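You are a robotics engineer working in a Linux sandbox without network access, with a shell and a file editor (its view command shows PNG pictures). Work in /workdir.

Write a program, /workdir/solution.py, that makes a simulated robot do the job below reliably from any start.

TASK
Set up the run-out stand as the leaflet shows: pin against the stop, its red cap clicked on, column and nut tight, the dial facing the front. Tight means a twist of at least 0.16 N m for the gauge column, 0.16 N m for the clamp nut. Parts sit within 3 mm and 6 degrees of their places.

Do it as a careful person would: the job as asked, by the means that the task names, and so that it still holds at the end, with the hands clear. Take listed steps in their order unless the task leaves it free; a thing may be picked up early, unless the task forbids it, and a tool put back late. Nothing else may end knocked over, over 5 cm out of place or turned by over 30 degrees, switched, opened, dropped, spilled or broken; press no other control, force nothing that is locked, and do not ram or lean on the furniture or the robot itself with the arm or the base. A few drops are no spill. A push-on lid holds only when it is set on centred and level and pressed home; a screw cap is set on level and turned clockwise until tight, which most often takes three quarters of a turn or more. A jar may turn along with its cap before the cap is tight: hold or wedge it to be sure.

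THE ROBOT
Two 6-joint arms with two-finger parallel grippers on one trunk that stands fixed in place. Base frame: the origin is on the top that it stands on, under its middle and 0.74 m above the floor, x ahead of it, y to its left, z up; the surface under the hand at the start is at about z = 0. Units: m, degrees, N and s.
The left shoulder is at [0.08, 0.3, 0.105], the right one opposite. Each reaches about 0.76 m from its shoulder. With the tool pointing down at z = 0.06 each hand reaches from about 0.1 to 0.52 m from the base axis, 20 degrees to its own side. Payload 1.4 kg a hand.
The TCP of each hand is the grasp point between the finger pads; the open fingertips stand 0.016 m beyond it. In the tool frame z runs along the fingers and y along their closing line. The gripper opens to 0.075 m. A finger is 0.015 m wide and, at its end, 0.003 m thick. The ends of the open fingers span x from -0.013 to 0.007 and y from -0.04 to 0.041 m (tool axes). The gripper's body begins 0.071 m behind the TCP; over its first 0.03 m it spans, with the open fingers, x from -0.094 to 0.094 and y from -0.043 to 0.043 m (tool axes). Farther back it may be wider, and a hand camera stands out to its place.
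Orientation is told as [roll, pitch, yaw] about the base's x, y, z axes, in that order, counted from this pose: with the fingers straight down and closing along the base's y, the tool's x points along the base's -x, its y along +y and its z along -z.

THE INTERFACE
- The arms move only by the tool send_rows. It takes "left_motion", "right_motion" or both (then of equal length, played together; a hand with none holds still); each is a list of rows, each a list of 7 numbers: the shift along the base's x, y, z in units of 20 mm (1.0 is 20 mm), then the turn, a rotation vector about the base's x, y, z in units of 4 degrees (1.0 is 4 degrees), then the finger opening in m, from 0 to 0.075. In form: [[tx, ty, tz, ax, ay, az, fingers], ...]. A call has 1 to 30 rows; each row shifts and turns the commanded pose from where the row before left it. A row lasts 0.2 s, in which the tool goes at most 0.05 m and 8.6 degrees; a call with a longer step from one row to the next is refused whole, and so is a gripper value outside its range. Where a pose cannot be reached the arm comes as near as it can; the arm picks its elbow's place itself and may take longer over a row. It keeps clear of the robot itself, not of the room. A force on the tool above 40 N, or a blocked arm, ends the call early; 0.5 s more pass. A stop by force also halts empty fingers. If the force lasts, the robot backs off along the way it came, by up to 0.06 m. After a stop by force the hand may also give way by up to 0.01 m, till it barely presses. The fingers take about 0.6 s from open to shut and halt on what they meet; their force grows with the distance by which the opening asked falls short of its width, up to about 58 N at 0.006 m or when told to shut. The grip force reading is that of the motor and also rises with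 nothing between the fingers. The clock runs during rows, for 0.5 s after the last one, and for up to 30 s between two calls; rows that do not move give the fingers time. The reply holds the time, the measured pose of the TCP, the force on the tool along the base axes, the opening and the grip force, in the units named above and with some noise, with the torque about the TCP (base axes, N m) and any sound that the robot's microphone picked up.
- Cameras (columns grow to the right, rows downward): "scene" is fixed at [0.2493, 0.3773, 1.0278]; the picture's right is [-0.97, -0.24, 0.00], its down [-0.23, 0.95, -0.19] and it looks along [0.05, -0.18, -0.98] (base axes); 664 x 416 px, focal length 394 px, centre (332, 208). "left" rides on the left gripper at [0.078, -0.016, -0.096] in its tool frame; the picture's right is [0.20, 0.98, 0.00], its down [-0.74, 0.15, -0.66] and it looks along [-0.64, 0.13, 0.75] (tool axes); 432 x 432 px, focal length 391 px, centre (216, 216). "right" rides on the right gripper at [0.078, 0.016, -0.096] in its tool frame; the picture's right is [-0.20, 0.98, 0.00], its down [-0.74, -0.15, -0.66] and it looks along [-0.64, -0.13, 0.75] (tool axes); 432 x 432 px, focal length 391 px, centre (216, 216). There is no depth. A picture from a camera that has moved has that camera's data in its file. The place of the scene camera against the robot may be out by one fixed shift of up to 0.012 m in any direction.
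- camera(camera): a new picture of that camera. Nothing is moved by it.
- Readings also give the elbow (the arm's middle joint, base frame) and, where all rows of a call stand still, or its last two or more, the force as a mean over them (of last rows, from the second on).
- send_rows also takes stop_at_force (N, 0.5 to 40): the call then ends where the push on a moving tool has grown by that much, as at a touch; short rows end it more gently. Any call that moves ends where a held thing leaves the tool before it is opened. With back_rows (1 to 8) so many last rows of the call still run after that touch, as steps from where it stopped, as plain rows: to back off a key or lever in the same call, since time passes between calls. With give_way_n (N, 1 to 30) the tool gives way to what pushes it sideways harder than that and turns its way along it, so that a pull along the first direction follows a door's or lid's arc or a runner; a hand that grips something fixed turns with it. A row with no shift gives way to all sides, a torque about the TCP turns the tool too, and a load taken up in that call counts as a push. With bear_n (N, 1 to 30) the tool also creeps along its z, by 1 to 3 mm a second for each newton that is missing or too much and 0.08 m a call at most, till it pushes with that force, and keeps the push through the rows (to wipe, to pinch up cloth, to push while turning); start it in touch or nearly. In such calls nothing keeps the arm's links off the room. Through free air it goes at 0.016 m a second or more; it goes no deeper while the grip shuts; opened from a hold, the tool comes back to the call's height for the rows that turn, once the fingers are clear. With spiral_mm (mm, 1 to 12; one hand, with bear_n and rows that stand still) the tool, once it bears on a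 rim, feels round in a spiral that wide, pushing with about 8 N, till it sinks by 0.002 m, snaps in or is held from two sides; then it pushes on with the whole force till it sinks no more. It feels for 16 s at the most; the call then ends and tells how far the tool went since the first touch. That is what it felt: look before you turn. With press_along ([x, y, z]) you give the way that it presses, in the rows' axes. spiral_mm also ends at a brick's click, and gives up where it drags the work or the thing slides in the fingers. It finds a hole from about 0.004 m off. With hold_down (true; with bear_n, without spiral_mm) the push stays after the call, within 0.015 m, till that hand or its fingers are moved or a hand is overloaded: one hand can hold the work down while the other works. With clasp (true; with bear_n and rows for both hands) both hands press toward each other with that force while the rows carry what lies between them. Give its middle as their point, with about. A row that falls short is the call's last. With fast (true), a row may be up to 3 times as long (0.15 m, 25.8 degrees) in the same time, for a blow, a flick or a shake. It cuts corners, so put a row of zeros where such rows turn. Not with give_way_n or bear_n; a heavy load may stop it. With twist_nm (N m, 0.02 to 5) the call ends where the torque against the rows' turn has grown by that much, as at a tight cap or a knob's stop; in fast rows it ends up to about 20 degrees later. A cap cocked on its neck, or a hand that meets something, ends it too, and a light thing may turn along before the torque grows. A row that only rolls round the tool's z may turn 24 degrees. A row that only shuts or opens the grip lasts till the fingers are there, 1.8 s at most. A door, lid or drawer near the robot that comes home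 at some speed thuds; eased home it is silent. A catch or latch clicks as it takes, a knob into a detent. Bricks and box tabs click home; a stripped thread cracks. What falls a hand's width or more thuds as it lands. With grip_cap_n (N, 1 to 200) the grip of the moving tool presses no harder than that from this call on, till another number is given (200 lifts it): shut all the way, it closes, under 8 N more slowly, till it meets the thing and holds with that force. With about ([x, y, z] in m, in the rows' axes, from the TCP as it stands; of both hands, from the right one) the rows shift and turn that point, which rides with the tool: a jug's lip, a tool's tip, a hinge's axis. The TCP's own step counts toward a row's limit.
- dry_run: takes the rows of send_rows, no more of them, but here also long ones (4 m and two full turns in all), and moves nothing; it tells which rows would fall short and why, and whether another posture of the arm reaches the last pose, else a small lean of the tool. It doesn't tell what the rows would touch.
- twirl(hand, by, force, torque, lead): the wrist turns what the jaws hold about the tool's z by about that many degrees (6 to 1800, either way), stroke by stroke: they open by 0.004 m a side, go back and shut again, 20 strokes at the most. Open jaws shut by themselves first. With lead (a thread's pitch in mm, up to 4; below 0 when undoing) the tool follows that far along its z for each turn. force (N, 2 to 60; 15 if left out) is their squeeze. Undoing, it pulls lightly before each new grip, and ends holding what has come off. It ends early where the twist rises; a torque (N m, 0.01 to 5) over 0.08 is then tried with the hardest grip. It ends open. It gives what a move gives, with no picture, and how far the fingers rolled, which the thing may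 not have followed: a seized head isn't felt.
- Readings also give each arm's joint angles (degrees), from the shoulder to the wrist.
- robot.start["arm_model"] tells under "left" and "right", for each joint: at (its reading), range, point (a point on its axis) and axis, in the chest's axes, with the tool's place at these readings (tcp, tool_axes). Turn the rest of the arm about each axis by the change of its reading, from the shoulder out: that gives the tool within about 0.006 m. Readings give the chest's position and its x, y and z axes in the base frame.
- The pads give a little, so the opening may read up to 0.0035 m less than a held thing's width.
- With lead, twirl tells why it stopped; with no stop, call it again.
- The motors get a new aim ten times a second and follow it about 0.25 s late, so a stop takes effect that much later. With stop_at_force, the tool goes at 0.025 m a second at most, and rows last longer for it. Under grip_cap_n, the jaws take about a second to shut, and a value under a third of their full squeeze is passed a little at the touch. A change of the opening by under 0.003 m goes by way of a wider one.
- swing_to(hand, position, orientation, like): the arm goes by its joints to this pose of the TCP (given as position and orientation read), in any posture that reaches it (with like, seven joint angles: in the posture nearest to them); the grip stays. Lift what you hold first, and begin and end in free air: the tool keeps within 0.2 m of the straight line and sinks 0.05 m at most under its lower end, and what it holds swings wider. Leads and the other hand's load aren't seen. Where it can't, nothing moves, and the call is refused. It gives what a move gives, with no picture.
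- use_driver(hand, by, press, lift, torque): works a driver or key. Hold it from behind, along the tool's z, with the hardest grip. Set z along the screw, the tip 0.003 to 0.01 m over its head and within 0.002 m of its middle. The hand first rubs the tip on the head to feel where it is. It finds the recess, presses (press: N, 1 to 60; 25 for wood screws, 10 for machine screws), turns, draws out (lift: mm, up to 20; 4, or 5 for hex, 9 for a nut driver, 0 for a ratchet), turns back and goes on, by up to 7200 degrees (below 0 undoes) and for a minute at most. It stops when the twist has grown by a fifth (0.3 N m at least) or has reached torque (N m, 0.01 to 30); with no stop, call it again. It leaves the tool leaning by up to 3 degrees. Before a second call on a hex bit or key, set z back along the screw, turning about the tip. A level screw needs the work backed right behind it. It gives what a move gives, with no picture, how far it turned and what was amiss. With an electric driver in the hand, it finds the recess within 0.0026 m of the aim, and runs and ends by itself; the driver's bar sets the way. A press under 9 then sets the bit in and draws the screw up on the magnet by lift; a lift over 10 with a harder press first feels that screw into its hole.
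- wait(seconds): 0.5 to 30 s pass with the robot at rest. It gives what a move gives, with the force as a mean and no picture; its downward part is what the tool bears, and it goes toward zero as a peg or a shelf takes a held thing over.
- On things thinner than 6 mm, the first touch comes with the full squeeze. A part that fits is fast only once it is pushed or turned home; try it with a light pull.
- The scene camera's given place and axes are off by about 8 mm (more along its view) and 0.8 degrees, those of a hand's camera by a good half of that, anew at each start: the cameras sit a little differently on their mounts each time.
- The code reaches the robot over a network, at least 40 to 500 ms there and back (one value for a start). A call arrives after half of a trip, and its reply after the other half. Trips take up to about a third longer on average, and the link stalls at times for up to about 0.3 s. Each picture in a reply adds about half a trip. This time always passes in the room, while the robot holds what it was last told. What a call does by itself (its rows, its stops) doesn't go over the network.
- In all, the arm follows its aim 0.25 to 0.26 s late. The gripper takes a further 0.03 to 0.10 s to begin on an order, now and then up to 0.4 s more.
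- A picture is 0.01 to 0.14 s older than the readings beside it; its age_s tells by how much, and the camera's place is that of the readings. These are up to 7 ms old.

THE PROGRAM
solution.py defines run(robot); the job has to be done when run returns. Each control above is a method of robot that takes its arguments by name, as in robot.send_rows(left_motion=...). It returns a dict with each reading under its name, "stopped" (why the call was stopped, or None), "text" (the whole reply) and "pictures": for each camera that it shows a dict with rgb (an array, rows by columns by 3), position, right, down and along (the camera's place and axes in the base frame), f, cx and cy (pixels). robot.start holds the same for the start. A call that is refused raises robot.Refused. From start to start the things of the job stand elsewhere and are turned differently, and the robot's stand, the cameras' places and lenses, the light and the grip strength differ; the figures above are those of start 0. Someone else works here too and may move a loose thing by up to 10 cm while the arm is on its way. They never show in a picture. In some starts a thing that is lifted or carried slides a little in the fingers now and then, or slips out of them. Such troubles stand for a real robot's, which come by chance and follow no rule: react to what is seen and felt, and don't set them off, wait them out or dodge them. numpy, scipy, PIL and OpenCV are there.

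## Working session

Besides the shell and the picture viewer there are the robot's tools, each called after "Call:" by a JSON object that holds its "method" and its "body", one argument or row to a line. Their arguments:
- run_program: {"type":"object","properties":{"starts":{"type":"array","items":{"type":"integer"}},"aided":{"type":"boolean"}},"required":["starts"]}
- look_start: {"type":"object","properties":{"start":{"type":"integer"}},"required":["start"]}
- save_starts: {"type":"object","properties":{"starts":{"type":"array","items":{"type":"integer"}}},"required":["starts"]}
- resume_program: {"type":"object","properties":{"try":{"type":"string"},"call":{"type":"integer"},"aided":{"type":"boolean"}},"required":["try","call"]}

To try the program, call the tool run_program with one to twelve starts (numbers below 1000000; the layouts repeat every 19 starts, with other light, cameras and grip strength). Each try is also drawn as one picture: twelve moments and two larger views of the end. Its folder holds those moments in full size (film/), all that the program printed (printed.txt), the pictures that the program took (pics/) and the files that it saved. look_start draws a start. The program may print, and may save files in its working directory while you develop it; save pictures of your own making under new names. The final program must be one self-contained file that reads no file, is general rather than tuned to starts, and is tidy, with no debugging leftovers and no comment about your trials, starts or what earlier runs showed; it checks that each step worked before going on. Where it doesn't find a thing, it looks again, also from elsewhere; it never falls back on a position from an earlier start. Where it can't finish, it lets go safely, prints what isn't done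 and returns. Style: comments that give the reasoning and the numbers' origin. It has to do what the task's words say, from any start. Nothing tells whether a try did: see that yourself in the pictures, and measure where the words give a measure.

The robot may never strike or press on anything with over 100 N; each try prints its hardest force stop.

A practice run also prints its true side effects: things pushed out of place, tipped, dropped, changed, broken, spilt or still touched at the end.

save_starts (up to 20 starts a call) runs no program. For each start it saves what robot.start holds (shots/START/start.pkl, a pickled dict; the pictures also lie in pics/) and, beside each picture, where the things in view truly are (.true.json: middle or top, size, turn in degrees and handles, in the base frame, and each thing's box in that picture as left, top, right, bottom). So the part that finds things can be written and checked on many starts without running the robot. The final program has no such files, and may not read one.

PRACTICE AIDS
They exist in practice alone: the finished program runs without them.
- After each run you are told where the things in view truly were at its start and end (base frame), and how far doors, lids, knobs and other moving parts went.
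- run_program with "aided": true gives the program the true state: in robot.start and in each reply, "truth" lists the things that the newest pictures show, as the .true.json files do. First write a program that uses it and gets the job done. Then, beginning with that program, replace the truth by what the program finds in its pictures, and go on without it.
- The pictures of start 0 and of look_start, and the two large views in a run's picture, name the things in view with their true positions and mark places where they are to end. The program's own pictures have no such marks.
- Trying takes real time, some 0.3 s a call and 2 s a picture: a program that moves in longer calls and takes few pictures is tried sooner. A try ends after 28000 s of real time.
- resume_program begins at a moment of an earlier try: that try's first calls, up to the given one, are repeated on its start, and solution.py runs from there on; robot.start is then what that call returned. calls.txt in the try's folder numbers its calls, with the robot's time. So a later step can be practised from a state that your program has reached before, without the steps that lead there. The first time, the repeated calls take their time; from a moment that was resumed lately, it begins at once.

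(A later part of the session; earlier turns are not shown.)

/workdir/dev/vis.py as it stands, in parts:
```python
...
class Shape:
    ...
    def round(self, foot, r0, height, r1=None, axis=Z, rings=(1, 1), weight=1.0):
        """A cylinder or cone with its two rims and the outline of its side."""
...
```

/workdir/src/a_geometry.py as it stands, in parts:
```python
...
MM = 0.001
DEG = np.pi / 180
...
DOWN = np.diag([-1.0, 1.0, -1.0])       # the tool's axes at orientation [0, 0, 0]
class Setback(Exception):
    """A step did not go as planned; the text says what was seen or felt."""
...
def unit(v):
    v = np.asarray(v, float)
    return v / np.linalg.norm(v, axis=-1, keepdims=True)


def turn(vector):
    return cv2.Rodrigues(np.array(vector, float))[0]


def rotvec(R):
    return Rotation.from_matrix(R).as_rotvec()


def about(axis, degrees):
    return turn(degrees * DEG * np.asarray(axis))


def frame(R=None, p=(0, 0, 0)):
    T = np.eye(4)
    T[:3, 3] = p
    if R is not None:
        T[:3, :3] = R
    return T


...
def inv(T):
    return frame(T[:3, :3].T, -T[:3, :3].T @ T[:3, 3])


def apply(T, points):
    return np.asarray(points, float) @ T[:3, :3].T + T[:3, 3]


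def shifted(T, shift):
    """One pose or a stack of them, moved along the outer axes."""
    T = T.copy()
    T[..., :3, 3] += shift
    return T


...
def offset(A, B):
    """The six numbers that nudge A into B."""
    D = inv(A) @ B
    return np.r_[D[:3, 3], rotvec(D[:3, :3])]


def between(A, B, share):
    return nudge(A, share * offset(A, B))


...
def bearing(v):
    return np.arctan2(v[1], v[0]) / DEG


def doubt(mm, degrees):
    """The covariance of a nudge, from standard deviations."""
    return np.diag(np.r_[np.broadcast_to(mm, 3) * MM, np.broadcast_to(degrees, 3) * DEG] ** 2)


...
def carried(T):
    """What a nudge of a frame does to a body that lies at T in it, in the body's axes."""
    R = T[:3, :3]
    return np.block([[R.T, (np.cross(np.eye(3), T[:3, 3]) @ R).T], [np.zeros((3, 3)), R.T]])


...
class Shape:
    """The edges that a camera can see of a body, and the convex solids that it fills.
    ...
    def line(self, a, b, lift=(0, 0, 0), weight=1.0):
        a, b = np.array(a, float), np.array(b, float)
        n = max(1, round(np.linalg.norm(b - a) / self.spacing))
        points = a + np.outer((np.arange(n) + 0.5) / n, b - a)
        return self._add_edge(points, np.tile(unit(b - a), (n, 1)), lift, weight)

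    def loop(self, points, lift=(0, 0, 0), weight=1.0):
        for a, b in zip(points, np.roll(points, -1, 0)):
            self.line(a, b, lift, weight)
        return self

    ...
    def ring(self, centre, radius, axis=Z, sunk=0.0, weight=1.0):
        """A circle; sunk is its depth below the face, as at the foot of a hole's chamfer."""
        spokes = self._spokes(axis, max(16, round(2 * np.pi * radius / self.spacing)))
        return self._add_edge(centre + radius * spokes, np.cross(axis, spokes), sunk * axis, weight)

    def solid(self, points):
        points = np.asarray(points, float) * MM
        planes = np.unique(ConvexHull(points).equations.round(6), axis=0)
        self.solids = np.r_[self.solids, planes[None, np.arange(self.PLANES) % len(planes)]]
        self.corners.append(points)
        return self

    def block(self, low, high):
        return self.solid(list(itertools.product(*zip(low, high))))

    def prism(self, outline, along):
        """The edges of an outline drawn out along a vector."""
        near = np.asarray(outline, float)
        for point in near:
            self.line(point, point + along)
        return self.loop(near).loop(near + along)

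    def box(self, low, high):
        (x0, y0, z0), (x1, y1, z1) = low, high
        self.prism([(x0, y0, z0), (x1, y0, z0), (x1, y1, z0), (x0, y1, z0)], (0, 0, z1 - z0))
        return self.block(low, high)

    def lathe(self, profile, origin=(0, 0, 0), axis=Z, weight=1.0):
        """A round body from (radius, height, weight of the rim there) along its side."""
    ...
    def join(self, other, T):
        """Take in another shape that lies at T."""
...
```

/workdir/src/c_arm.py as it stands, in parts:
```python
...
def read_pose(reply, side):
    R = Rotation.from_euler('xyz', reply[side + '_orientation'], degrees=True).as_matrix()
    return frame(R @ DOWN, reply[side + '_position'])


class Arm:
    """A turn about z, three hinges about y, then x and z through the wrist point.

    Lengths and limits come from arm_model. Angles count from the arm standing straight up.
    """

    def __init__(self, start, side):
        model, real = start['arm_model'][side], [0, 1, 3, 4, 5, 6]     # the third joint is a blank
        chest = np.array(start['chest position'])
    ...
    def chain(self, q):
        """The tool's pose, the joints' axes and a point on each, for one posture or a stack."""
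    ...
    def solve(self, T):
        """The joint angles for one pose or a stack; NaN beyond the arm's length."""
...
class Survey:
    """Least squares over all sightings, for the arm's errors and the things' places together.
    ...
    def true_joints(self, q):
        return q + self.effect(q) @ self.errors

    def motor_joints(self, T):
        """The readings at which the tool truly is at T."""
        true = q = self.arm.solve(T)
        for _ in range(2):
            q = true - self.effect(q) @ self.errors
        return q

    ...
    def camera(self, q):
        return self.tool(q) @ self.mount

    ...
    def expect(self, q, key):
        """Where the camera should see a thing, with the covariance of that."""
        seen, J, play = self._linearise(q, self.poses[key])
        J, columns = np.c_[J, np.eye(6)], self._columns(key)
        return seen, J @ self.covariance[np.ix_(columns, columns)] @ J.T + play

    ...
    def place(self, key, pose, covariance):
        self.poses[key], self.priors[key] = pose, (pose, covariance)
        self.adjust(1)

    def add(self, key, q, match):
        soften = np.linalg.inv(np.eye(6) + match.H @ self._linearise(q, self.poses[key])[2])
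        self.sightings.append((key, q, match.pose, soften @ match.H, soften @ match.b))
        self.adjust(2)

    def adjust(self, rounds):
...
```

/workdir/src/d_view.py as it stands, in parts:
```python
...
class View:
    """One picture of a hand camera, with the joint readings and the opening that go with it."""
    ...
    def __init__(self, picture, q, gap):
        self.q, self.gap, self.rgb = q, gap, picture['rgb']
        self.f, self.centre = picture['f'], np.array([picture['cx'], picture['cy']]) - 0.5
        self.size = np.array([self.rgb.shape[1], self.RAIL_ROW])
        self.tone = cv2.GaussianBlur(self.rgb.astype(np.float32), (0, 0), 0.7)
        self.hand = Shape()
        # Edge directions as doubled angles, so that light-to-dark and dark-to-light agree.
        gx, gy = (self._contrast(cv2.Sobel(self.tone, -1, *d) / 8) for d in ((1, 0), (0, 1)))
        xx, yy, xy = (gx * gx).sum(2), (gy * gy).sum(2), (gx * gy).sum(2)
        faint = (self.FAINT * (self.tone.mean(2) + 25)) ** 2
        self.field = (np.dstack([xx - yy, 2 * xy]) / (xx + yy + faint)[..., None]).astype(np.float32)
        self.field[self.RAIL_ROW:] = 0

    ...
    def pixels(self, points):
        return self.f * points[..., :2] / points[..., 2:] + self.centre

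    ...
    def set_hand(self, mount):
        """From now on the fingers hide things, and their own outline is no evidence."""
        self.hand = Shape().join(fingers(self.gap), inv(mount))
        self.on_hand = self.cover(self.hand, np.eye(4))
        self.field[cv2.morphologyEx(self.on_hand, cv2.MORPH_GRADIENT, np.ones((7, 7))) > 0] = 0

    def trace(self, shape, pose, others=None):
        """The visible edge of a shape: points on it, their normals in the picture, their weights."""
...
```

View /workdir/tmp/a.png

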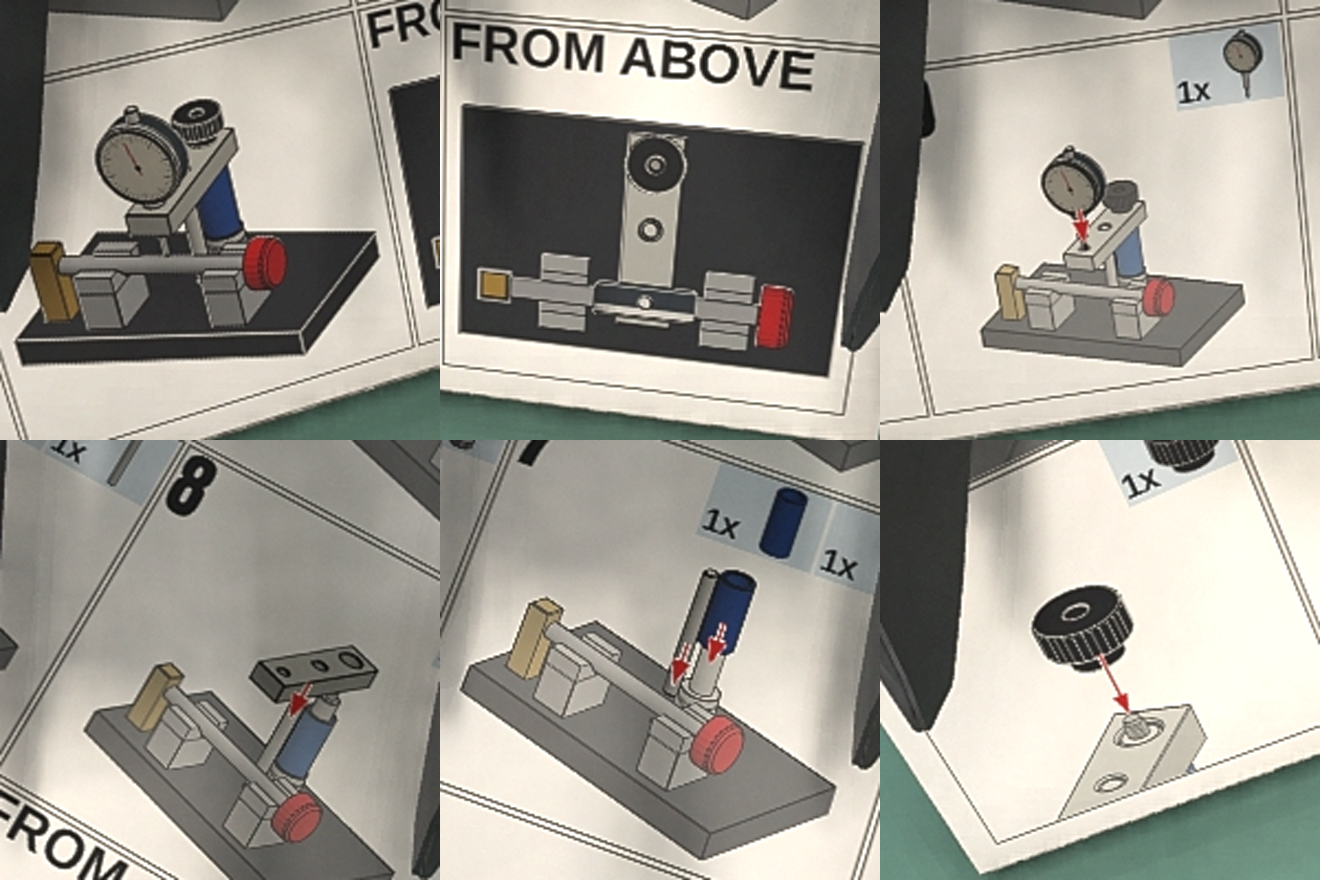

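View /workdir/tmp/b.png

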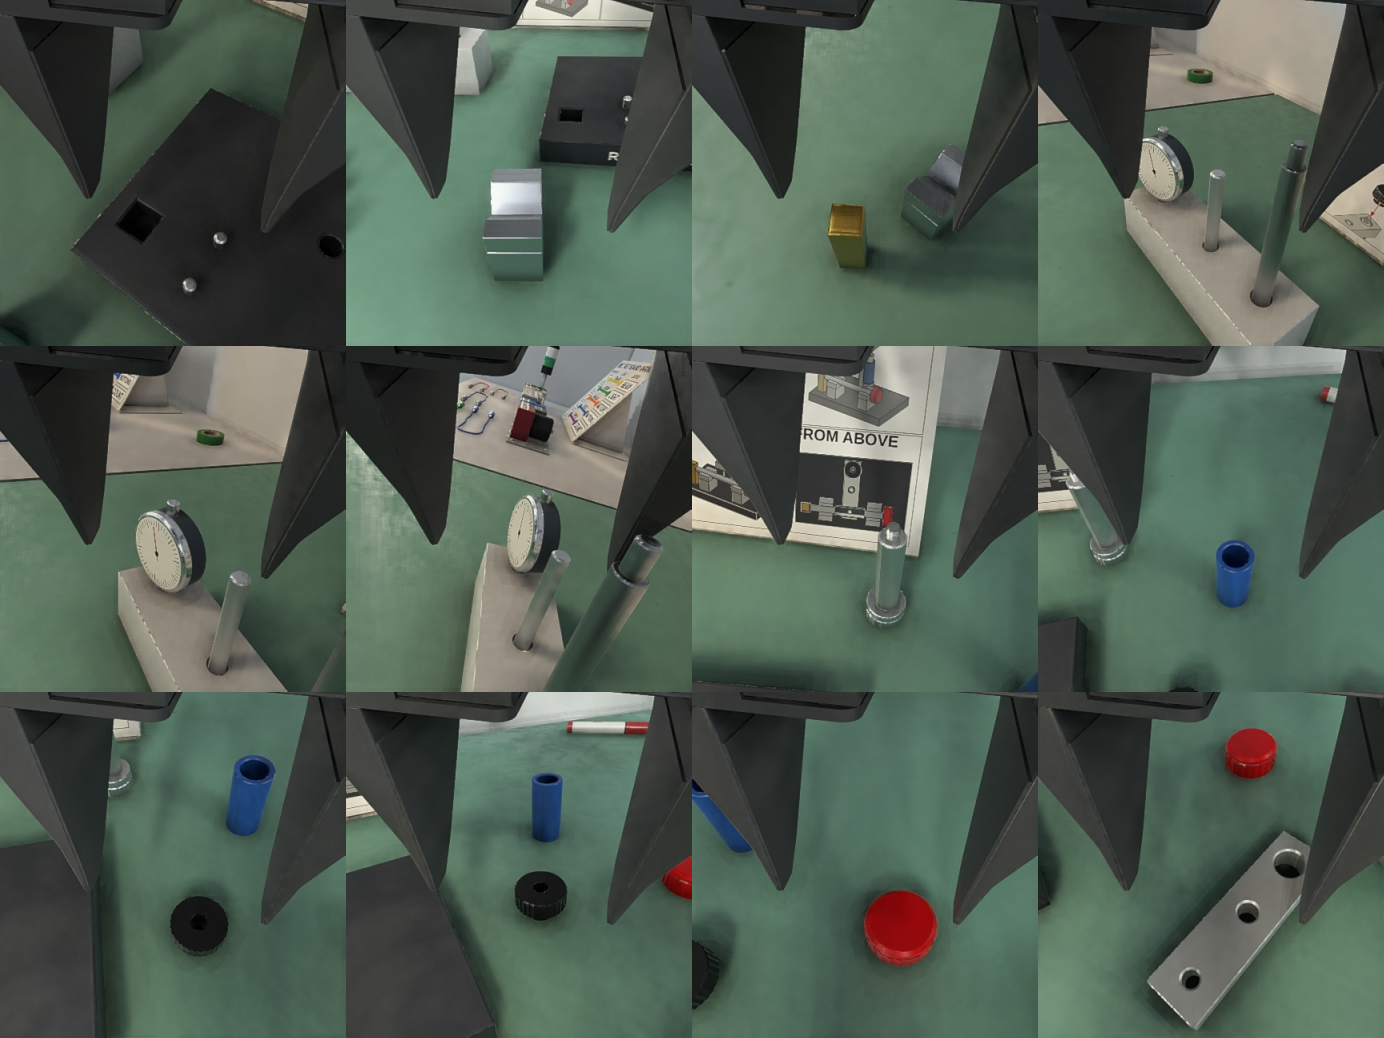

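```bash
cd /workdir; python3 - <<'E'
import pickle,json,numpy as np,glob
for s in range(19):
    S=pickle.load(open(f'shots/{s}/start.pkl','rb'))
    T={}
    for f in glob.glob(f'shots/{s}/pics/*true.json'):
        for t in json.load(open(f))['things']: T[t['name']+str(t['centre'])]=t
    N={t['name']:t for t in T.values()}
    side='right' if s in(10,14,15) else 'left'
    foot=np.array([0.06,0.3 if side=='left' else -0.3])
    def rel(n):
        if n not in N: return '   -   '
        t=N[n];d=np.array(t['centre'][:2])-foot;az=np.degrees(np.arctan2(d[1],d[0]))
        return '%.2f %4d %4d'%(np.linalg.norm(d),az,(t['yaw']+90-az+180)%360-180)
    print(s,S['chest position'],len(N),'base',rel('stand base'),'arm',rel('gauge arm'),'dial',rel('dial gauge'),'cap',rel('turning cap'),'leaf',rel('leaflet'),[t['foot_top_z'][0] for t in T.values() if t['name'] in('stand base','end stop')], [k for k in N if k not in('stand base','vee block','end stop','stepped test pin','guide rod','height sleeve','gauge arm','dial gauge','turning cap','gauge column','clamp nut','gauge holder','leaflet')])
print(S.keys(),S['arm_model']['left']['range'],S['pictures']['left'].keys(),S['pictures']['left']['position'],S['pictures']['left']['right'])
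E
```

```text
0 [-0.0, 0.0001, 0.1049] 14 base 0.29  -25    7 arm 0.23  -78  -59 dial 0.53   14  -16 cap 0.31  -74   28 leaf 0.61  -26  -18 [0.0, 0.0] ['marker pen']
1 [-0.0001, 0.0001, 0.1051] 13 base 0.25  -16  -25 arm 0.18  -99  -70 dial 0.56    9  -42 cap 0.26  -77   59 leaf 0.56  -37   -2 [0.0, 0.0] ['marker pen']
2 [0.0, 0.0002, 0.1049] 13 base 0.29  -25    3 arm 0.14  -60  -82 dial 0.58    5  -28 cap 0.19  -92   13 leaf 0.59  -27  -23 [0.0, 0.0] ['marker pen']
3 [0.0, -0.0, 0.105] 14 base 0.25  -24  -10 arm 0.16  -85  -79 dial 0.48   -5  -16 cap 0.37  -65    3 leaf 0.59  -31  -11 [0.0, 0.0] ['marker pen']
4 [-0.0001, 0.0002, 0.1049] 14 base 0.29  -27  -10 arm 0.21  -78  -30 dial 0.51   10  -36 cap 0.33  -76   21 leaf 0.59  -27  -15 [0.0, 0.0] ['marker pen']
5 [-0.0, -0.0, 0.105] 14 base 0.25  -23  -33 arm 0.19  -81  -67 dial 0.56    0  -41 cap 0.35  -71   -6 leaf 0.60  -29  -17 [0.0, 0.0] ['marker pen']
6 [0.0, 0.0001, 0.105] 13 base 0.28  -24  -20 arm 0.20  -90  -70 dial 0.53    1  -43 cap 0.31  -78   20 leaf 0.57  -31   -4 [0.0] ['marker pen']
7 [-0.0001, -0.0, 0.105] 14 base 0.35  -31  -26 arm 0.16  -90  -16 dial 0.53    0  -55 cap 0.38  -79   59 leaf 0.58  -32   -9 [0.0, 0.0] ['marker pen']
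8 [-0.0001, 0.0002, 0.105] 13 base 0.24  -18  -55 arm 0.19  -85  -38 dial 0.54    5  -67 cap 0.33  -60   -3 leaf 0.56  -28   -5 [0.0, 0.0] ['marker pen']
9 [0.0, -0.0, 0.105] 13 base 0.25  -19  -16 arm 0.14  -79  -47 dial 0.52    4  -34 cap 0.30  -69   34 leaf 0.52  -33   -3 [0.0, 0.0] ['marker pen']
10 [0.0001, 0.0001, 0.1053] 14 base 0.36   20    2 arm 0.33  -19  -58 dial 0.42   65  -22 cap 0.47  -15   88 leaf 0.61   31   16 [0.0, 0.0] ['insulating tape']
11 [0.0001, -0.0001, 0.1049] 13 base 0.26  -21    1 arm 0.17  -82  -20 dial 0.53   12  -55 cap 0.27  -78   49 leaf 0.54  -35  -21 [0.0, 0.0] []
12 [0.0, -0.0001, 0.1051] 14 base 0.30  -37   -2 arm 0.13  -68  -31 dial 0.48    1    1 cap 0.30  -82   47 leaf 0.60  -30  -11 [0.0, 0.0] ['marker pen']
13 [-0.0, -0.0, 0.105] 13 base 0.27  -26   -9 arm 0.14  -67  -66 dial 0.50    2  -69 cap 0.27  -59    0 leaf 0.60  -24  -19 [0.0, 0.0] ['marker pen']
14 [-0.0001, -0.0, 0.1049] 13 base 0.31   17   38 arm 0.32  -25  -22 dial 0.41   77  -26 cap 0.36  -14   40 leaf 0.63   23    7 [0.0, 0.0] []
15 [-0.0, -0.0, 0.105] 13 base 0.34   26   15 arm 0.41  -22  -59 dial 0.40   77  -20 cap 0.35   -6   31 leaf 0.55   28   16 [0.0, 0.0] []
16 [-0.0, -0.0, 0.105] 14 base 0.24  -19  -24 arm 0.16  -84  -45 dial 0.52    4  -52 cap 0.27  -71   24 leaf 0.56  -29  -13 [0.0, 0.0] ['marker pen']
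17 [-0.0, -0.0, 0.1052] 14 base 0.34  -26  -14 arm 0.17  -58  -54 dial 0.57    0  -20 cap 0.40  -64   55 leaf 0.62  -33  -10 [0.0, 0.0] ['marker pen']
18 [-0.0001, 0.0, 0.105] 14 base 0.31  -24  -41 arm 0.12  -64  -53 dial 0.59    2  -43 cap 0.32  -76   39 leaf 0.59  -30  -15 [0.0, 0.0] ['marker pen']
dict_keys(['stopped', 'text', 'time', 'left_position', 'left_orientation', 'left_contact_force', 'left_moment', 'left_finger_gap', 'left_grip_force', 'left_joint angles', 'left_elbow', 'right_position', 'right_orientation', 'right_contact_force', 'right_moment', 'right_finger_gap', 'right_grip_force', 'right_joint angles', 'right_elbow', 'chest position', 'chest axes', 'pictures', 'arm_model']) [[-148.0, 173.0], [-88.0, 118.0], [0.0, 0.0], [2.0, 175.0], [-88.0, 88.0], [2.0, 178.0], [-118.0, 118.0]] dict_keys(['position', 'right', 'down', 'along', 'f', 'cx', 'cy', 'age_s', 'rgb']) [0.3201 0.2809 0.225 ] [-0.2091  0.9778 -0.0073]
```

```bash
cd /workdir; cat > src/b_parts.py <<'E'


# ---------------------------------------------------------------- the hand and the parts, in millimetres

# Cuts through a finger in tool axes: z, x at its back and front, y inside and outside from half the opening.
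FINGER = np.array([(13.4, -4.8, 7.0, -0.2, 2.7), (-12.9, -28.6, 6.9, 0.7, 7.5), (-52, -62.7, 7.1, 3.2, 23.7)])
OPEN = 0.075


def fingers(gap):
    shape = Shape(2.5)
    for side in (-1, 1):
        cuts = [np.array([(x, side * (gap / 2 / MM + y), z) for x, y in ((back, i), (front, i), (front, o), (back, o))])
                for z, back, front, i, o in FINGER]
        shape.line(cuts[0][0], cuts[0][1]).line(cuts[0][1], cuts[0][2])
        for a, b in zip(cuts, cuts[1:]):
            shape.solid(np.r_[a, b]).line(a[0], b[0]).line(a[2], b[2]).line(a[1], b[1], weight=0.3)
    return shape


def base_plate(top=22, thick=19, front=-33.5, socket=-85.5, half=8.5, vee=45.1, dowel=13, dowel_top=6.8,
               rod=8.5, rod_r=5.1, stud=44.5, stud_top=5.6, W=104, D=66):
    shape = Shape(4).box((-W, -D, top - thick), (W, D, top))
    shape.spacing = 1.5
    shape.loop([(socket + a * half, front + b * half, top - 1.5) for a, b in ((-1, -1), (1, -1), (1, 1), (-1, 1))], 1.5 * Z)
    shape.ring((0, rod, top - 1.5), rod_r, sunk=1.5)
    for a, b in itertools.product((-1, 1), repeat=2):
        shape.ring((a * vee, front + b * dowel, top + dowel_top), 3)
    return shape.ring((0, stud, top + stud_top), 4)


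def vee_block(a=13, b=22, h=40, mouth=12, root=28):
    shape = Shape().prism([(-a, y, z) for y, z in ((-b, 0), (b, 0), (b, h), (mouth, h), (0, root), (-mouth, h), (-b, h))], 2 * a * X)
    for side in (-1, 1):
        shape.solid([(x, side * y, z) for x in (-a, a) for y, z in ((0, 0), (b, 0), (b, h), (mouth, h), (0, root))])
    return shape


def end_stop(a=8, h=62):
    return Shape().box((-a, -a, 0), (a, a, h))


def test_pin(r=6, step=137, thin=4, h=150):
    return Shape(2.5).lathe([(r, 0, 1), (r, step, 1), (thin, step, 0), (thin, h, 1)])


def red_cap(r=18, shoulder=14, flat=15, h=17):
    return Shape().lathe([(r, 0, 1), (r, shoulder, 0.5), (flat, h, 0.5)])


def gauge_column(foot=14, knurl=16, r=8, shoulder=82, stud=4, h=90):
    return Shape().lathe([(foot, 0, 1), (foot, knurl, 1), (r, knurl, 0.5), (r, shoulder, 1), (stud, shoulder, 0), (stud, h, 1)])


def height_sleeve(r=12, h=51, bore=8.5, sunk=1.0):
    return Shape().lathe([(r, 0, 1), (r, h, 1)]).ring((0, 0, h - sunk), bore, sunk=sunk)


def guide_rod(r=5, h=94):
    return Shape(2).lathe([(r, 0, 1), (r, h, 1)])


def gauge_arm(a=15, b=54, h=16, y0=39, r0=8.5, y1=3, r1=5.5, y2=-39, r2=4.5, sunk=1.5):
    shape = Shape(2.5).box((-a, -b, 0), (a, b, h))
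    shape.spacing = 1.5
    for y, r in ((y0, r0), (y1, r1), (y2, r2)):
        shape.ring((0, y, h - sunk), r, sunk=sunk).ring((0, y, h), r + sunk, weight=0.5)
    return shape


def clamp_nut(hub=9, low=7, r=16, h=20, bore=4):
    return Shape().lathe([(hub, 0, 1), (hub, low, 0), (r, low, 1), (r, h, 1)]).ring((0, 0, h), bore, weight=0.5)


def dial_gauge(mid=73, r=28, front=-10, back=10, face=24, stem=4, tip=20, knob=3.5, h=109):
    shape = Shape(2).lathe([(r, front, 1), (r, back, 1)], (0, 0, mid), Y).ring((0, front, mid), face, Y)
    return shape.lathe([(1.5, 0, 0), (1.5, tip, 0), (stem, tip, 0), (stem, mid - r, 0)]).lathe([(knob, mid + r, 0), (knob, h, 1)])


def gauge_holder(a=88, b=27, h=46):
    return Shape(3).box((-a, -b, 0), (a, b, h))


def leaflet(a=210, b=96, h=265, ridge=39):
    shape = Shape(6).prism([(-a, -b, 0), (-a, b, 0), (-a, ridge, h)], 2 * a * X)
    return shape.solid([(x, y, z) for x in (-a, a) for y, z in ((-b, 0), (b, 0), (ridge, h))])
E
cat > src/e_hand.py <<'E'


# ---------------------------------------------------------------- moving one hand

class Hand:
    """Takes true poses and postures, and turns them into rows for the motors."""

    def __init__(self, robot, side):
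        self.robot, self.side, self.arm = robot, side, Arm(robot.start, side)
        self.note(robot.start)
        self.aim, self.opening = self.read, OPEN        # the commanded pose is followed in the readings' terms
        self.lag = np.zeros(6)                          # how far the command must lead the reading at rest
        self.nominal = inv(self.read) @ camera_pose(robot.start['pictures'][side])
        self.survey = Survey(self.arm, self.nominal)

    def note(self, reply):
        self.reply, self.read = reply, read_pose(reply, self.side)
        self.q, self.gap = self.arm.solve(self.read), reply[self.side + '_finger_gap']
        self.force = np.array(reply[self.side + '_contact_force'])

    @property
    def tool(self):
        return self.survey.tool(self.q)

    def reading(self, T):
        """What the motors read when the tool truly is at T."""
        return self.arm.chain(self.survey.motor_joints(T))[0]

    def send(self, aims, **options):
        """One row for each commanded pose; gives the reason of a stop, if there was one."""
        rows = []
        for aim in aims:
            step = difference(self.aim, aim)
            count = int(max(np.linalg.norm(step[:3]) / 0.048, np.linalg.norm(step[3:]) / (8.4 * DEG))) + 1
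            rows += count * [[*(step[:3] / 0.02 / count).tolist(), *(step[3:] / (4 * DEG) / count).tolist(), self.opening]]
            self.aim = aim
        for first in range(0, len(rows), 30):
            self.note(self.robot.send_rows(**{self.side + '_motion': rows[first:first + 30]}, **options))
            if self.reply['stopped']:
                self.aim = self.read        # a stop drops the rest of the command
                return self.reply['stopped']

    def rest(self, rows=1, **options):
        return self.send([self.aim] * rows, **options)

    def grip(self, opening, **options):
        self.opening = float(np.clip(opening, 0, OPEN))
        self.rest(2, **options)

    def follow(self, postures, speed=0.03):
        """Along straight lines in joint space, easing in and out; speed is in metres a row."""
        fine = np.concatenate([np.linspace(a, b, 40) for a, b in zip(postures, postures[1:])])
        poses = self.arm.chain(fine)[0]
        swing = np.linalg.norm(np.diff(poses[:, :3, :3], axis=0), axis=(1, 2)) / 2 ** 0.5
        way = np.r_[0, np.cumsum(np.maximum(np.linalg.norm(np.diff(poses[:, :3, 3], axis=0), axis=1), 0.27 * swing))]
        marks = [0.0]
        while marks[-1] < way[-1]:
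            marks.append(marks[-1] + min(speed, 0.004 + 0.45 * min(1.6 * marks[-1], way[-1] - marks[-1])))
        rows = np.stack([np.interp(marks[1:] or marks, way, joint) for joint in fine.T], 1)
        stopped = self.send(self.arm.chain(rows)[0])
        if stopped:
            raise Setback('the arm was stopped on its way: ' + stopped)

    def look(self):
        picture = self.robot.camera(camera=self.side)['pictures'][self.side]
        self.read = camera_pose(picture) @ inv(self.nominal)
        self.q = self.arm.solve(self.read)
        view = View(picture, self.q, self.gap)
        view.set_hand(self.survey.mount)
        return view

    def seat_camera(self, view):
        """Fit the fingers in a picture: that tells where the camera sits on the hand."""
        mount, covariance = self.survey.mount_prior
        to_tool = carried(inv(mount))
        covariance = to_tool @ covariance @ to_tool.T
        match = View(view.picture, view.q, view.gap).match(fingers(view.gap), inv(mount), covariance)
        if match and match.score > 0.45:
            to_camera = carried(inv(match.pose))
            covariance = np.linalg.inv(np.linalg.inv(covariance) + 0.1 * match.H)   # neighbouring points err alike
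            self.survey.mount_prior = (inv(match.pose), to_camera @ covariance @ to_camera.T)
            self.survey.adjust(2)
            return True
        return False


# ---------------------------------------------------------------- keeping clear

def hand_balls(gap):
    """Balls (centre, radius) in tool axes that fill the fingers, the gripper's body and the camera."""
    balls = []
    for z in (14, 7, 0, -8, -17, -27, -39, -52):
        back, front, inner, outer = (np.interp(-z, -FINGER[:, 0], column) for column in FINGER.T[1:])
        r = (outer - inner) / 2
        for x in np.linspace(back + r, front - r, 2 + int((front - back) / 25)):
            balls += [(x, side * (gap / 2 / MM + inner + r), z, r) for side in (-1, 1)]
    balls += [(x, y, -91, 20) for x in (-76, -48, -20, 8) for y in (-25, 25)]
    balls += [(45, 0, -104, 28), (76, -16, -102, 22), (76, 16, -102, 22), (-44, 0, -130, 45)]
    return np.array(balls) * MM


def shape_balls(shape, pose):
    """Points all over a shape's solids, as balls of no size."""
    points = []
    for corners in shape.corners:
        corners = corners[::1 + len(corners) // 13]
        for a, b in itertools.combinations(corners, 2):
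            points += list(np.linspace(a, b, 2 + int(np.linalg.norm(b - a) / 0.012)))
    points, kept = np.array(points), []
    far = np.linalg.norm(points - points.mean(0), axis=1)
    while len(kept) < 60 and far.max() > 0.004:
        kept.append(points[far.argmax()])
        far = np.minimum(far if len(kept) > 1 else np.inf, np.linalg.norm(points - kept[-1], axis=1))
    return np.c_[apply(pose, kept), np.zeros(len(kept))]


class Space:
    """How much room the arm has among given obstacles, and ways that keep it."""
    FAR = 0.04      # more room than this is of no interest

    def __init__(self, hand, obstacles, gap, load=None):
        self.hand, self.survey, self.obstacles = hand, hand.survey, obstacles
        self.balls = hand_balls(gap) if load is None else np.r_[hand_balls(gap), load]

    def room(self, q):
        """For each posture, the least distance to an obstacle or the table."""
        tool, _, joints = self.hand.arm.chain(self.survey.true_joints(q))
        links = [(1 - s) * joints[:, i] + s * joints[:, i + 1] for i, s in ((2, 0.3), (2, 0.5), (2, 0.75), (3, 0), (3, 1))]
        centres = np.concatenate([self.balls[:, :3] @ tool[:, :3, :3].transpose(0, 2, 1) + tool[:, None, :3, 3],
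                                  np.stack(links, 1)], 1)
        radii = np.broadcast_to(np.r_[self.balls[:, 3], [0.045] * len(links)], centres.shape[:2])
        room = np.minimum(centres[..., 2] - radii, self.FAR)
        low, high = centres.min(1) - 0.045 - self.FAR, centres.max(1) + 0.045 + self.FAR
        for corners, planes in zip(self.obstacles.corners, self.obstacles.solids):
            near = (low < corners.max(0)).all(1) & (high > corners.min(0)).all(1)
            if near.any():
                outside = np.maximum(corners.min(0) - centres[near], centres[near] - corners.max(0)).max(2)
                close = outside - radii[near] < self.FAR
                outside[close] = np.maximum(outside[close], (centres[near][close] @ planes[:, :3].T + planes[:, 3]).max(1))
                room[near] = np.minimum(room[near], outside - radii[near])
        return room.min(1)

    def cost(self, poses, spare=0.008):
        """For each row of poses that the tool is to pass: 0 if easy, more if tight, inf if not possible."""
        q = self.survey.motor_joints(poses)
        margin = self.hand.arm.margin(q).min(1)
        cost, ok = np.full(len(q), np.inf), margin > 2
        if ok.any():
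            room = self.room(q[ok].reshape(-1, 6)).reshape(-1, q.shape[1]).min(1)
            cost[ok] = np.where(room > 0.1 * spare, 6 * np.maximum(0, 1 - room / spare) ** 2, np.inf)
            cost[ok] += 2 * np.maximum(0, 1 - margin[ok] / 10) ** 2
        return cost

    def _raised(self, q, up, inward):
        """A posture higher up and nearer to the arm's foot; the tool tilts where the wrist runs out."""
        arm = self.hand.arm
        T = shifted(arm.chain(q)[0], up * Z - inward * about(Z, q[0] / DEG)[:, 0])
        return np.clip(arm.solve(T), arm.limits[:, 0] + 3 * DEG, arm.limits[:, 1] - 3 * DEG)

    def _price(self, route, least):
        dense = np.concatenate([np.linspace(a, b, 2 + int(abs(b - a).max() / (2.5 * DEG))) for a, b in zip(route, route[1:])])
        steps = np.linalg.norm(np.diff(dense, axis=0) * [0.4, 0.4, 0.3, 0.2, 0.2, 0.1], axis=1)
        way, room = np.r_[0, np.cumsum(steps)], self.room(dense)
        # The tool strays by up to a centimetre when it moves fast, less where it eases in and out.
        need = np.minimum(0.02, np.minimum(room[0] + 0.3 * way, room[-1] + 0.3 * (way[-1] - way)))
        return np.inf if room.min() < least else way[-1] + 3 * np.maximum(0, need - room).max() / 0.02

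    def route(self, goal):
        """Postures from where the arm is to the goal, or None."""
        start = self.hand.q
        least = min(0.008, *self.room(np.array([start, goal]))) - 0.002
        best, price = [start, goal], self._price([start, goal], least)
        fine = 0.25 + np.linalg.norm((goal - start) * [0.4, 0.4, 0.3, 0.2, 0.2, 0.1])
        heights = [self.hand.arm.chain(q)[0][2, 3] for q in (start, goal)]
        for inward, up in itertools.product((0, 0.06, 0.14), (0.02, 0.05, 0.09, 0.14, 0.2)):
            if price < fine:
                break
            a, b = (self._raised(q, max(heights) + up - z, inward) for q, z in zip((start, goal), heights))
            first, last = (self._raised(q, min(up, 0.05), 0) for q in (start, goal))
            for route in [start, a, b, goal], [start, first, a, b, last, goal], [start, a, goal], [start, b, goal]:
                if not np.isnan(route).any() and self.hand.arm.margin(np.array(route[1:-1])).min() > 2:
                    value = self._price(route, least)
                    if value < price:
                        best, price = route, value
        return best if price < np.inf else None

    def go(self, T, speed=0.03):
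        route = self.route(self.survey.motor_joints(T))
        if route is None:
            raise Setback('there is no free way for the arm')
        self.hand.follow(route, speed)

    def viewpoints(self, target, toward, distance, below=0.2):
        """Tool poses, best first, from which the camera looks at a point from a given direction.

        below sets the point that far (as a slope) from the picture's middle, away from the fingers.
        """
        heading = bearing(target - self.hand.arm.foot)
        grid = np.array(list(itertools.product(range(-105, 106, 15), range(-50, 41, 10), (-25, 0, 25))))
        R = about(Z, heading) @ Rotation.from_euler('ZYX', grid, degrees=True).as_matrix() @ DOWN
        mount = self.survey.mount
        sight = R @ mount[:3, :3] @ unit([0, -below, 1])
        poses = np.tile(np.eye(4), (len(R), 1, 1))
        poses[:, :3, :3], poses[:, :3, 3] = R, target - distance * sight - R @ mount[:3, 3]
        q = self.survey.motor_joints(poses)
        cost = np.arccos(np.clip(-sight @ toward, -1, 1)) / (10 * DEG) + 0.3 * abs(q - self.hand.q).sum(1)
        cost[~(self.hand.arm.margin(q) > 4)] = np.inf
        order = np.argsort(cost)[:min(60, np.isfinite(cost).sum())]
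        cost = cost[order] + self.cost(poses[order, None], 0.03) * 2
        return [poses[order[i]] for i in np.argsort(cost) if cost[i] < np.inf]
E
python3 - <<'E'
import re
p='/workdir/src/a_geometry.py';s=open(p).read()
s=s.replace('''def between(A, B, share):''','''def difference(A, B):
    """The shift and the turn from A to B in the outer axes."""
    return np.r_[B[:3, 3] - A[:3, 3], rotvec(B[:3, :3] @ A[:3, :3].T)]


def moved(T, step):
    """T after a shift and a turn about its own origin, both in the outer axes."""
    return frame(turn(step[3:]) @ T[:3, :3], T[:3, 3] + step[:3])


def between(A, B, share):''')
open(p,'w').write(s)
p='/workdir/src/c_arm.py';s=open(p).read()
s=s.replace('''class Arm:''','''def camera_pose(picture):
    axes = np.array([picture['right'], picture['down'], picture['along']]).T
    return frame(Rotation.from_matrix(axes).as_matrix(), picture['position'])


class Arm:''')
open(p,'w').write(s)
p='/workdir/src/d_view.py';s=open(p).read()
s=s.replace("self.q, self.gap, self.rgb = q, gap, picture['rgb']","self.picture, self.q, self.gap, self.rgb = picture, q, gap, picture['rgb']")
open(p,'w').write(s)
E
cat > dev/build.py <<'E'
"""build.py [extra dev files...]  -> solution.py ; lib.py always = src only. Lines ending '#dbg' are dropped with --final."""
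import sys,glob,re
final='--final' in sys.argv
src=''.join(open(f).read() for f in sorted(glob.glob('/workdir/src/*.py')))
clean=''.join(l for l in src.splitlines(True) if not l.rstrip().endswith('#dbg'))
dbg=open('/workdir/dev/debug.py').read()
open('/workdir/dev/lib.py','w').write(src+'\n'+dbg)
extra=''.join('\n'+open(f).read() for f in sys.argv[1:] if not f.startswith('--'))
if '--lib' not in sys.argv:
    open('/workdir/solution.py','w').write(clean if final else src+'\n'+dbg+extra)
E
cat > dev/debug.py <<'E'
import pickle as _pickle, time as _time
np.set_printoptions(precision=2,suppress=True,linewidth=200)
_LOG=[None,0,_time.time()]
def log(*a):
    if _LOG[0] is None: _LOG[0]=open('log.txt','w')
    print('[%4d]'%(_time.time()-_LOG[2]),*a,file=_LOG[0],flush=True)
def six(v): return (np.asarray(v)*np.r_[[1000]*3,[1/DEG]*3]).round(2)
def show(T): return '%s %s'%((T[:3,3]*1000).round(1),Rotation.from_matrix(T[:3,:3]).as_euler('xyz',degrees=True).round(1))
def draw(view,items,scale=2):
    im=cv2.resize(np.ascontiguousarray(view.rgb[:,:,::-1]),None,fx=scale,fy=scale,interpolation=cv2.INTER_CUBIC)
    for k,(shape,pose) in enumerate(items):
        P=view.trace(shape,pose)[0]
        for u in (view.pixels(apply(pose,P))+0.5)*scale-0.5:
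            cv2.circle(im,(int(round(u[0]*4)),int(round(u[1]*4))),3,[(0,255,255),(255,0,255),(255,255,0),(0,0,255)][k%4],-1,cv2.LINE_AA,2)
    return im
def snap(tag,view,items):
    _LOG[1]+=1
    cv2.imwrite('d%03d_%s.jpg'%(_LOG[1],tag.replace(' ','_')),draw(view,items)[::-1,::-1][100:],[1,88])
    return _LOG[1]
E
python3 dev/build.py --lib; cat > dev/t7.py <<'E'
from lib import *
import pickle,time
class R: pass
for st in ('008_start1','008_start9','008_start15'):
    D=pickle.load(open(f'/workdir/runs/{st}/log.pkl','rb'));r=R();r.start=D['start'];side=D['side']
    h=Hand(r,side);sv=h.survey
    def mk(l):
        q=h.arm.solve(camera_pose(l['pic'])@inv(h.nominal));v=View(l['pic'],q,l['gap']);v.set_hand(sv.mount);return v
    for l in D['log'][:4]:
        t=time.time();ok=h.seat_camera(mk(l));print(l['name'],l['gap'],ok,six(offset(h.nominal,sv.mount)),six(np.sqrt(np.diag(sv.mount_prior[1]))),round(time.time()-t,2))
    B=D['B'];TB=frame(about(Z,B['yaw']),[*B['centre'][:2],0]);S=base_plate()
    sv.place('b',TB,doubt([15,15,0.5],[0.2,0.2,3]))
    out=[]
    for l in [l for l in D['log'] if l['name']=='base'][::2]:
        v=mk(l);t=time.time();e,c=sv.expect(v.q,'b');m=v.match(S,e,c)
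        if m and m.score>0.3: sv.add('b',v.q,m)
        out.append('%.2f/%.1f'%(m.score,np.linalg.norm(offset(e,m.pose)[:3])*1000))
    print(*out,round(time.time()-t,2));print(sv.errors/DEG,six(offset(h.nominal,sv.mount)),show(sv.poses['b']))
E
cd dev; python3 t7.py
```

```text
Traceback (most recent call last):
  File "/workdir/dev/t7.py", line 6, in <module>
    h=Hand(r,side);sv=h.survey
  File "/workdir/dev/lib.py", line 656, in __init__
    self.nominal = inv(self.read) @ camera_pose(robot.start['pictures'][side])
                                                ~~~~~~~~~~~^^^^^^^^^^^^
KeyError: 'pictures'
```

```bash
cd /workdir/dev; sed -i "s|r.start=D\['start'\]|r.start=pickle.load(open('/workdir/shots/%s/start.pkl'%st[9:],'rb'))|" t7.py; python3 t7.py
```

```text
fingers 0.0751 True [ 2.17  3.98  3.48 -0.11  0.41 -0.21] [0.77 0.74 0.51 0.34 0.32 0.22] 0.61
fingers 0.0498 True [ 2.    3.72  4.25 -0.15  0.47 -0.22] [0.57 0.57 0.42 0.29 0.24 0.17] 0.1
fingers 0.0302 True [ 2.01  3.51  3.92 -0.26  0.48 -0.23] [0.44 0.48 0.38 0.25 0.19 0.15] 0.09
fingers 0.0151 True [ 2.01  3.56  3.95 -0.25  0.47 -0.28] [0.36 0.43 0.36 0.24 0.16 0.13] 0.09
0.62/13.0 0.55/5.1 0.80/4.4 0.81/3.7 0.90/6.6 0.76/1.5 0.77/4.0 0.77/2.8 0.85/2.0 0.88/1.4 0.89/1.5 0.75/0.8 0.74/1.3 0.85/1.2 0.73/1.0 0.69/0.5 0.90/1.0 0.81/2.0 0.80/0.6 0.80/0.5 0.87/1.9 0.81/1.7 0.80/0.6 0.07
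[-0.    0.26  0.68  3.18 -2.23  3.84  0.54  2.68  2.71] [ 1.77  3.4   4.23 -0.29  0.6  -0.14] [288.7 233.5   1.2] [   0.1   -0.3 -131.6]
fingers 0.0751 True [-0.62 -7.88  3.57 -0.14 -0.19  0.19] [0.75 0.74 0.55 0.35 0.31 0.25] 0.26
fingers 0.05 True [-0.51 -7.95  3.88 -0.15 -0.22  0.27] [0.57 0.59 0.45 0.3  0.24 0.2 ] 0.09
fingers 0.03 True [-0.5  -7.84  3.94 -0.1  -0.23  0.24] [0.45 0.51 0.4  0.28 0.19 0.17] 0.09
fingers 0.0151 True [-0.37 -7.92  4.   -0.13 -0.28  0.27] [0.38 0.47 0.38 0.26 0.17 0.15] 0.09
0.88/9.0 0.87/1.2 0.80/1.0 0.84/1.1 0.68/1.1 0.80/0.5 0.85/0.9 0.85/1.2 0.90/0.7 0.80/1.2 0.90/0.6 0.90/0.8 0.87/1.2 0.88/0.5 0.87/0.3 0.78/0.3 0.65/1.0 0.79/0.6 0.81/0.4 0.74/0.7 0.84/1.4 0.86/1.5 0.80/0.4 0.09
[-0.    0.13 -0.28 -2.67 -2.37 -3.    0.28  1.25  0.94] [-0.42 -7.9   4.03 -0.14 -0.26  0.24] [312.7 219.4  -0.3] [  -0.3   -0.1 -125.6]
fingers 0.075 True [ 4.11  4.83 -3.22 -0.18 -0.06  0.01] [0.81 0.75 0.56 0.34 0.32 0.22] 0.19
fingers 0.0499 True [ 4.26  4.59 -2.79 -0.24 -0.13 -0.01] [0.6  0.59 0.46 0.29 0.25 0.17] 0.09
fingers 0.03 True [ 4.33  4.43 -2.76 -0.29 -0.15  0.05] [0.48 0.51 0.42 0.26 0.2  0.15] 0.09
fingers 0.015 True [ 4.23  4.4  -2.69 -0.3  -0.11  0.01] [0.39 0.47 0.4  0.24 0.17 0.13] 0.09
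0.82/6.3 0.91/2.1 0.84/1.5 0.81/2.3 0.83/0.4 0.88/0.7 0.83/1.7 0.88/1.0 0.77/1.7 0.85/1.2 0.87/0.7 0.87/0.9 0.84/2.0 0.85/0.6 0.87/0.7 0.76/0.5 0.85/0.6 0.85/1.3 0.88/0.6 0.86/0.7 0.82/0.3 0.88/2.1 0.83/1.2 0.09
[-0.    0.31  0.29  1.49  1.04  0.64  0.72  1.57  1.78] [ 4.48  4.56 -3.01 -0.25 -0.23 -0.  ] [ 357.  -151.9    0.2] [ -0.2   0.3 -47.8]
```

```bash
cd /workdir; cat > dev/seed.py <<'E'
SHAPES={'stand base':base_plate,'vee block':vee_block,'end stop':end_stop,'stepped test pin':test_pin,'guide rod':guide_rod,'height sleeve':height_sleeve,'gauge arm':gauge_arm,'dial gauge':dial_gauge,'turning cap':red_cap,'gauge column':gauge_column,'clamp nut':clamp_nut,'gauge holder':gauge_holder,'leaflet':leaflet}
def truth_list(t): return t['things'] if isinstance(t,dict) else t
def truth_pose(t): return frame(about(Z,t['yaw']),[*t['centre'][:2],t['foot_top_z'][0]])
E
cat > dev/x1.py <<'E'
def run(robot):
    T=truth_list(robot.start['truth'])
    B=[t for t in T if t['name']=='stand base'][0]
    side='left' if B['centre'][1]>0 else 'right'
    h=Hand(robot,side);sv=h.survey
    obs=Shape().lathe([(50,0,0),(50,60,0),(25,60,0),(25,900,0)])
    obs.join(Shape().block((-45,-105,0),(45,105,25)).lathe([(50,0,0),(50,130,0)]),frame(p=h.arm.foot))
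    things=[]
    for i,t in enumerate(T):
        if t['name'] in SHAPES:
            s=SHAPES[t['name']]();things.append((t['name'],s,truth_pose(t)));obs.join(s,truth_pose(t))
    sp=Space(h,obs,OPEN);views=[]
    def keep(name,v): views.append((name,v.picture,v.q,v.gap))
    TB=truth_pose(B);S=base_plate()
    sv.place('b',TB,doubt([15,15,0.5],[0.2,0.2,3]))
    def visit(target,az,el,dist):
        toward=about(Z,bearing(target-h.arm.foot)+180+az)@np.array([np.sin(el*DEG),0,np.cos(el*DEG)])
        t0=_time.time()
        for P in sp.viewpoints(target,toward,dist)[:3]:
            try:
                t1=_time.time();sp.go(P);log('plan',round(t1-t0,2),'go',round(_time.time()-t1,2),six(difference(h.reading(P),h.read)));return h.look()
            except Setback as e: log('setback',e)
    vee=[p for n,s,p in things if n=='vee block'][0]
    for g in (0.075,0.045,0.02):
        if g==0.075: visit(vee[:3,3],0,30,0.25)
        else: h.grip(g)
        log('seat',h.seat_camera(h.look()),six(offset(h.nominal,sv.mount)))
    h.grip(OPEN)
    for az,el,d,pt in [(0,35,.26,(0,0)),(70,35,.24,(0,0)),(-70,35,.24,(0,0)),(0,10,.22,(0,0)),(0,60,.2,(0,-33)),(50,55,.16,(0,20)),(-50,55,.16,(0,20)),(100,40,.17,(-60,-33)),(-100,40,.17,(45,-33)),(0,45,.15,(-65,-33)),(0,70,.17,(-45,-33)),(30,70,.2,(60,-40))]:
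        v=visit(apply(TB,np.r_[pt,22]*MM),az,el,d)
        if v is None: continue
        keep('stand base',v);e,c=sv.expect(v.q,'b');m=v.match(S,e,c)
        if m and m.score>0.3: sv.add('b',v.q,m)
        if m: log('base',round(m.score,2),six(offset(e,m.pose)),sv.errors/DEG)
    fix=frame(p=h.arm.foot)@frame(about(Z,bearing(sv.poses['b'][:3,3]-h.arm.foot)-bearing(TB[:3,3]-h.arm.foot)))@frame(p=-h.arm.foot)
    log('fix',show(fix))
    done=set();seeds={}
    for n,s,p in sorted(things,key=lambda t:bearing(t[2][:3,3]-h.arm.foot)):
        if n in done or n in('stand base','leaflet'): continue
        done.add(n);p=fix@p;seeds[n]=p
        c=np.concatenate(s.corners);mid=apply(p,(c.min(0)+c.max(0))/2)
        if n in('stepped test pin','guide rod','dial gauge'): mid=mid+0.025*Z
        for az,el in [(0,25),(0,68),(65,55),(-65,55)]:
            v=visit(mid,az,el,0.26 if n=='gauge holder' else 0.2 if n=='stepped test pin' else 0.16)
            if v is not None: keep(n,v)
    _pickle.dump(dict(views=views,survey=sv,seeds=seeds,side=side),open('data.pkl','wb'))
E
python3 dev/build.py dev/seed.py dev/x1.py
```

```text
(no output)
```

Call:
{"method": "run_program", "body": {
  "starts": [4],
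  "aided": true
}}

```text
start 4: the program crashed; ended at 286 s after 127 calls; force stops 0; side effects: none; picture: runs/010_start4/film.png
truly, at the start (base frame, m): stand base middle [0.321, 0.165, 0.016], turned -128.0 degrees; vee block middle [0.281, 0.332, 0.02], turned -121.0 degrees; vee block middle [0.391, 0.454, 0.02], turned -89.0 degrees; end stop middle [0.327, 0.469, 0.031], turned -139.0 degrees; stepped test pin middle [0.489, 0.29, 0.083], turned -128.0 degrees; guide rod middle [0.522, 0.333, 0.065], turned -128.0 degrees; height sleeve middle [0.249, -0.042, 0.025], turned -105.0 degrees; gauge arm middle [0.1, 0.095, 0.008], turned 161.0 degrees; dial gauge middle [0.564, 0.389, 0.061], turned -116.0 degrees; turning cap middle [0.137, -0.024, 0.009], turned -145.0 degrees; gauge column middle [0.347, -0.008, 0.045], turned -114.0 degrees; clamp nut middle [0.22, 0.041, 0.01], turned -124.0 degrees; marker pen middle [0.262, -0.346, 0.009], turned -165.0 degrees; leaflet middle [0.583, 0.031, 0.133], turned -133.0 degrees; gauge holder middle [0.526, 0.34, 0.023], turned -128.0 degrees
truly, at the end (base frame, m): stand base middle [0.321, 0.165, 0.016], turned -128.0 degrees; vee block middle [0.281, 0.332, 0.02], turned -121.0 degrees; vee block middle [0.391, 0.454, 0.02], turned -89.0 degrees; end stop middle [0.327, 0.469, 0.031], turned -139.0 degrees; stepped test pin middle [0.489, 0.29, 0.083], turned -128.0 degrees; guide rod middle [0.522, 0.333, 0.065], turned -128.0 degrees; height sleeve middle [0.249, -0.042, 0.025], turned -105.0 degrees; gauge arm middle [0.1, 0.095, 0.008], turned 161.0 degrees; dial gauge middle [0.564, 0.389, 0.061], turned -116.0 degrees; turning cap middle [0.137, -0.024, 0.009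], turned -145.0 degrees; gauge column middle [0.347, -0.008, 0.045], turned -114.0 degrees; clamp nut middle [0.22, 0.041, 0.01], turned -124.0 degrees; marker pen middle [0.262, -0.346, 0.009], turned -165.0 degrees; gauge holder middle [0.526, 0.34, 0.023], turned -128.0 degrees; leaflet middle [0.583, 0.031, 0.133], turned -133.0 degrees
Traceback (most recent call last):
  File "solution.py", line 924, in run
    _pickle.dump(dict(views=views,survey=sv,seeds=seeds,side=side),open('data.pkl','wb'))
    ~~~~~~~~~~~~^^^^^^^^^^^^^^^^^^^^^^^^^^^^^^^^^^^^^^^^^^^^^^^^^^^^^^^^^^^^^^^^^^^^^^^^^
_pickle.PicklingError: Can't pickle <class '<run_path>.Survey'>: import of module '<run_path>' failed
```

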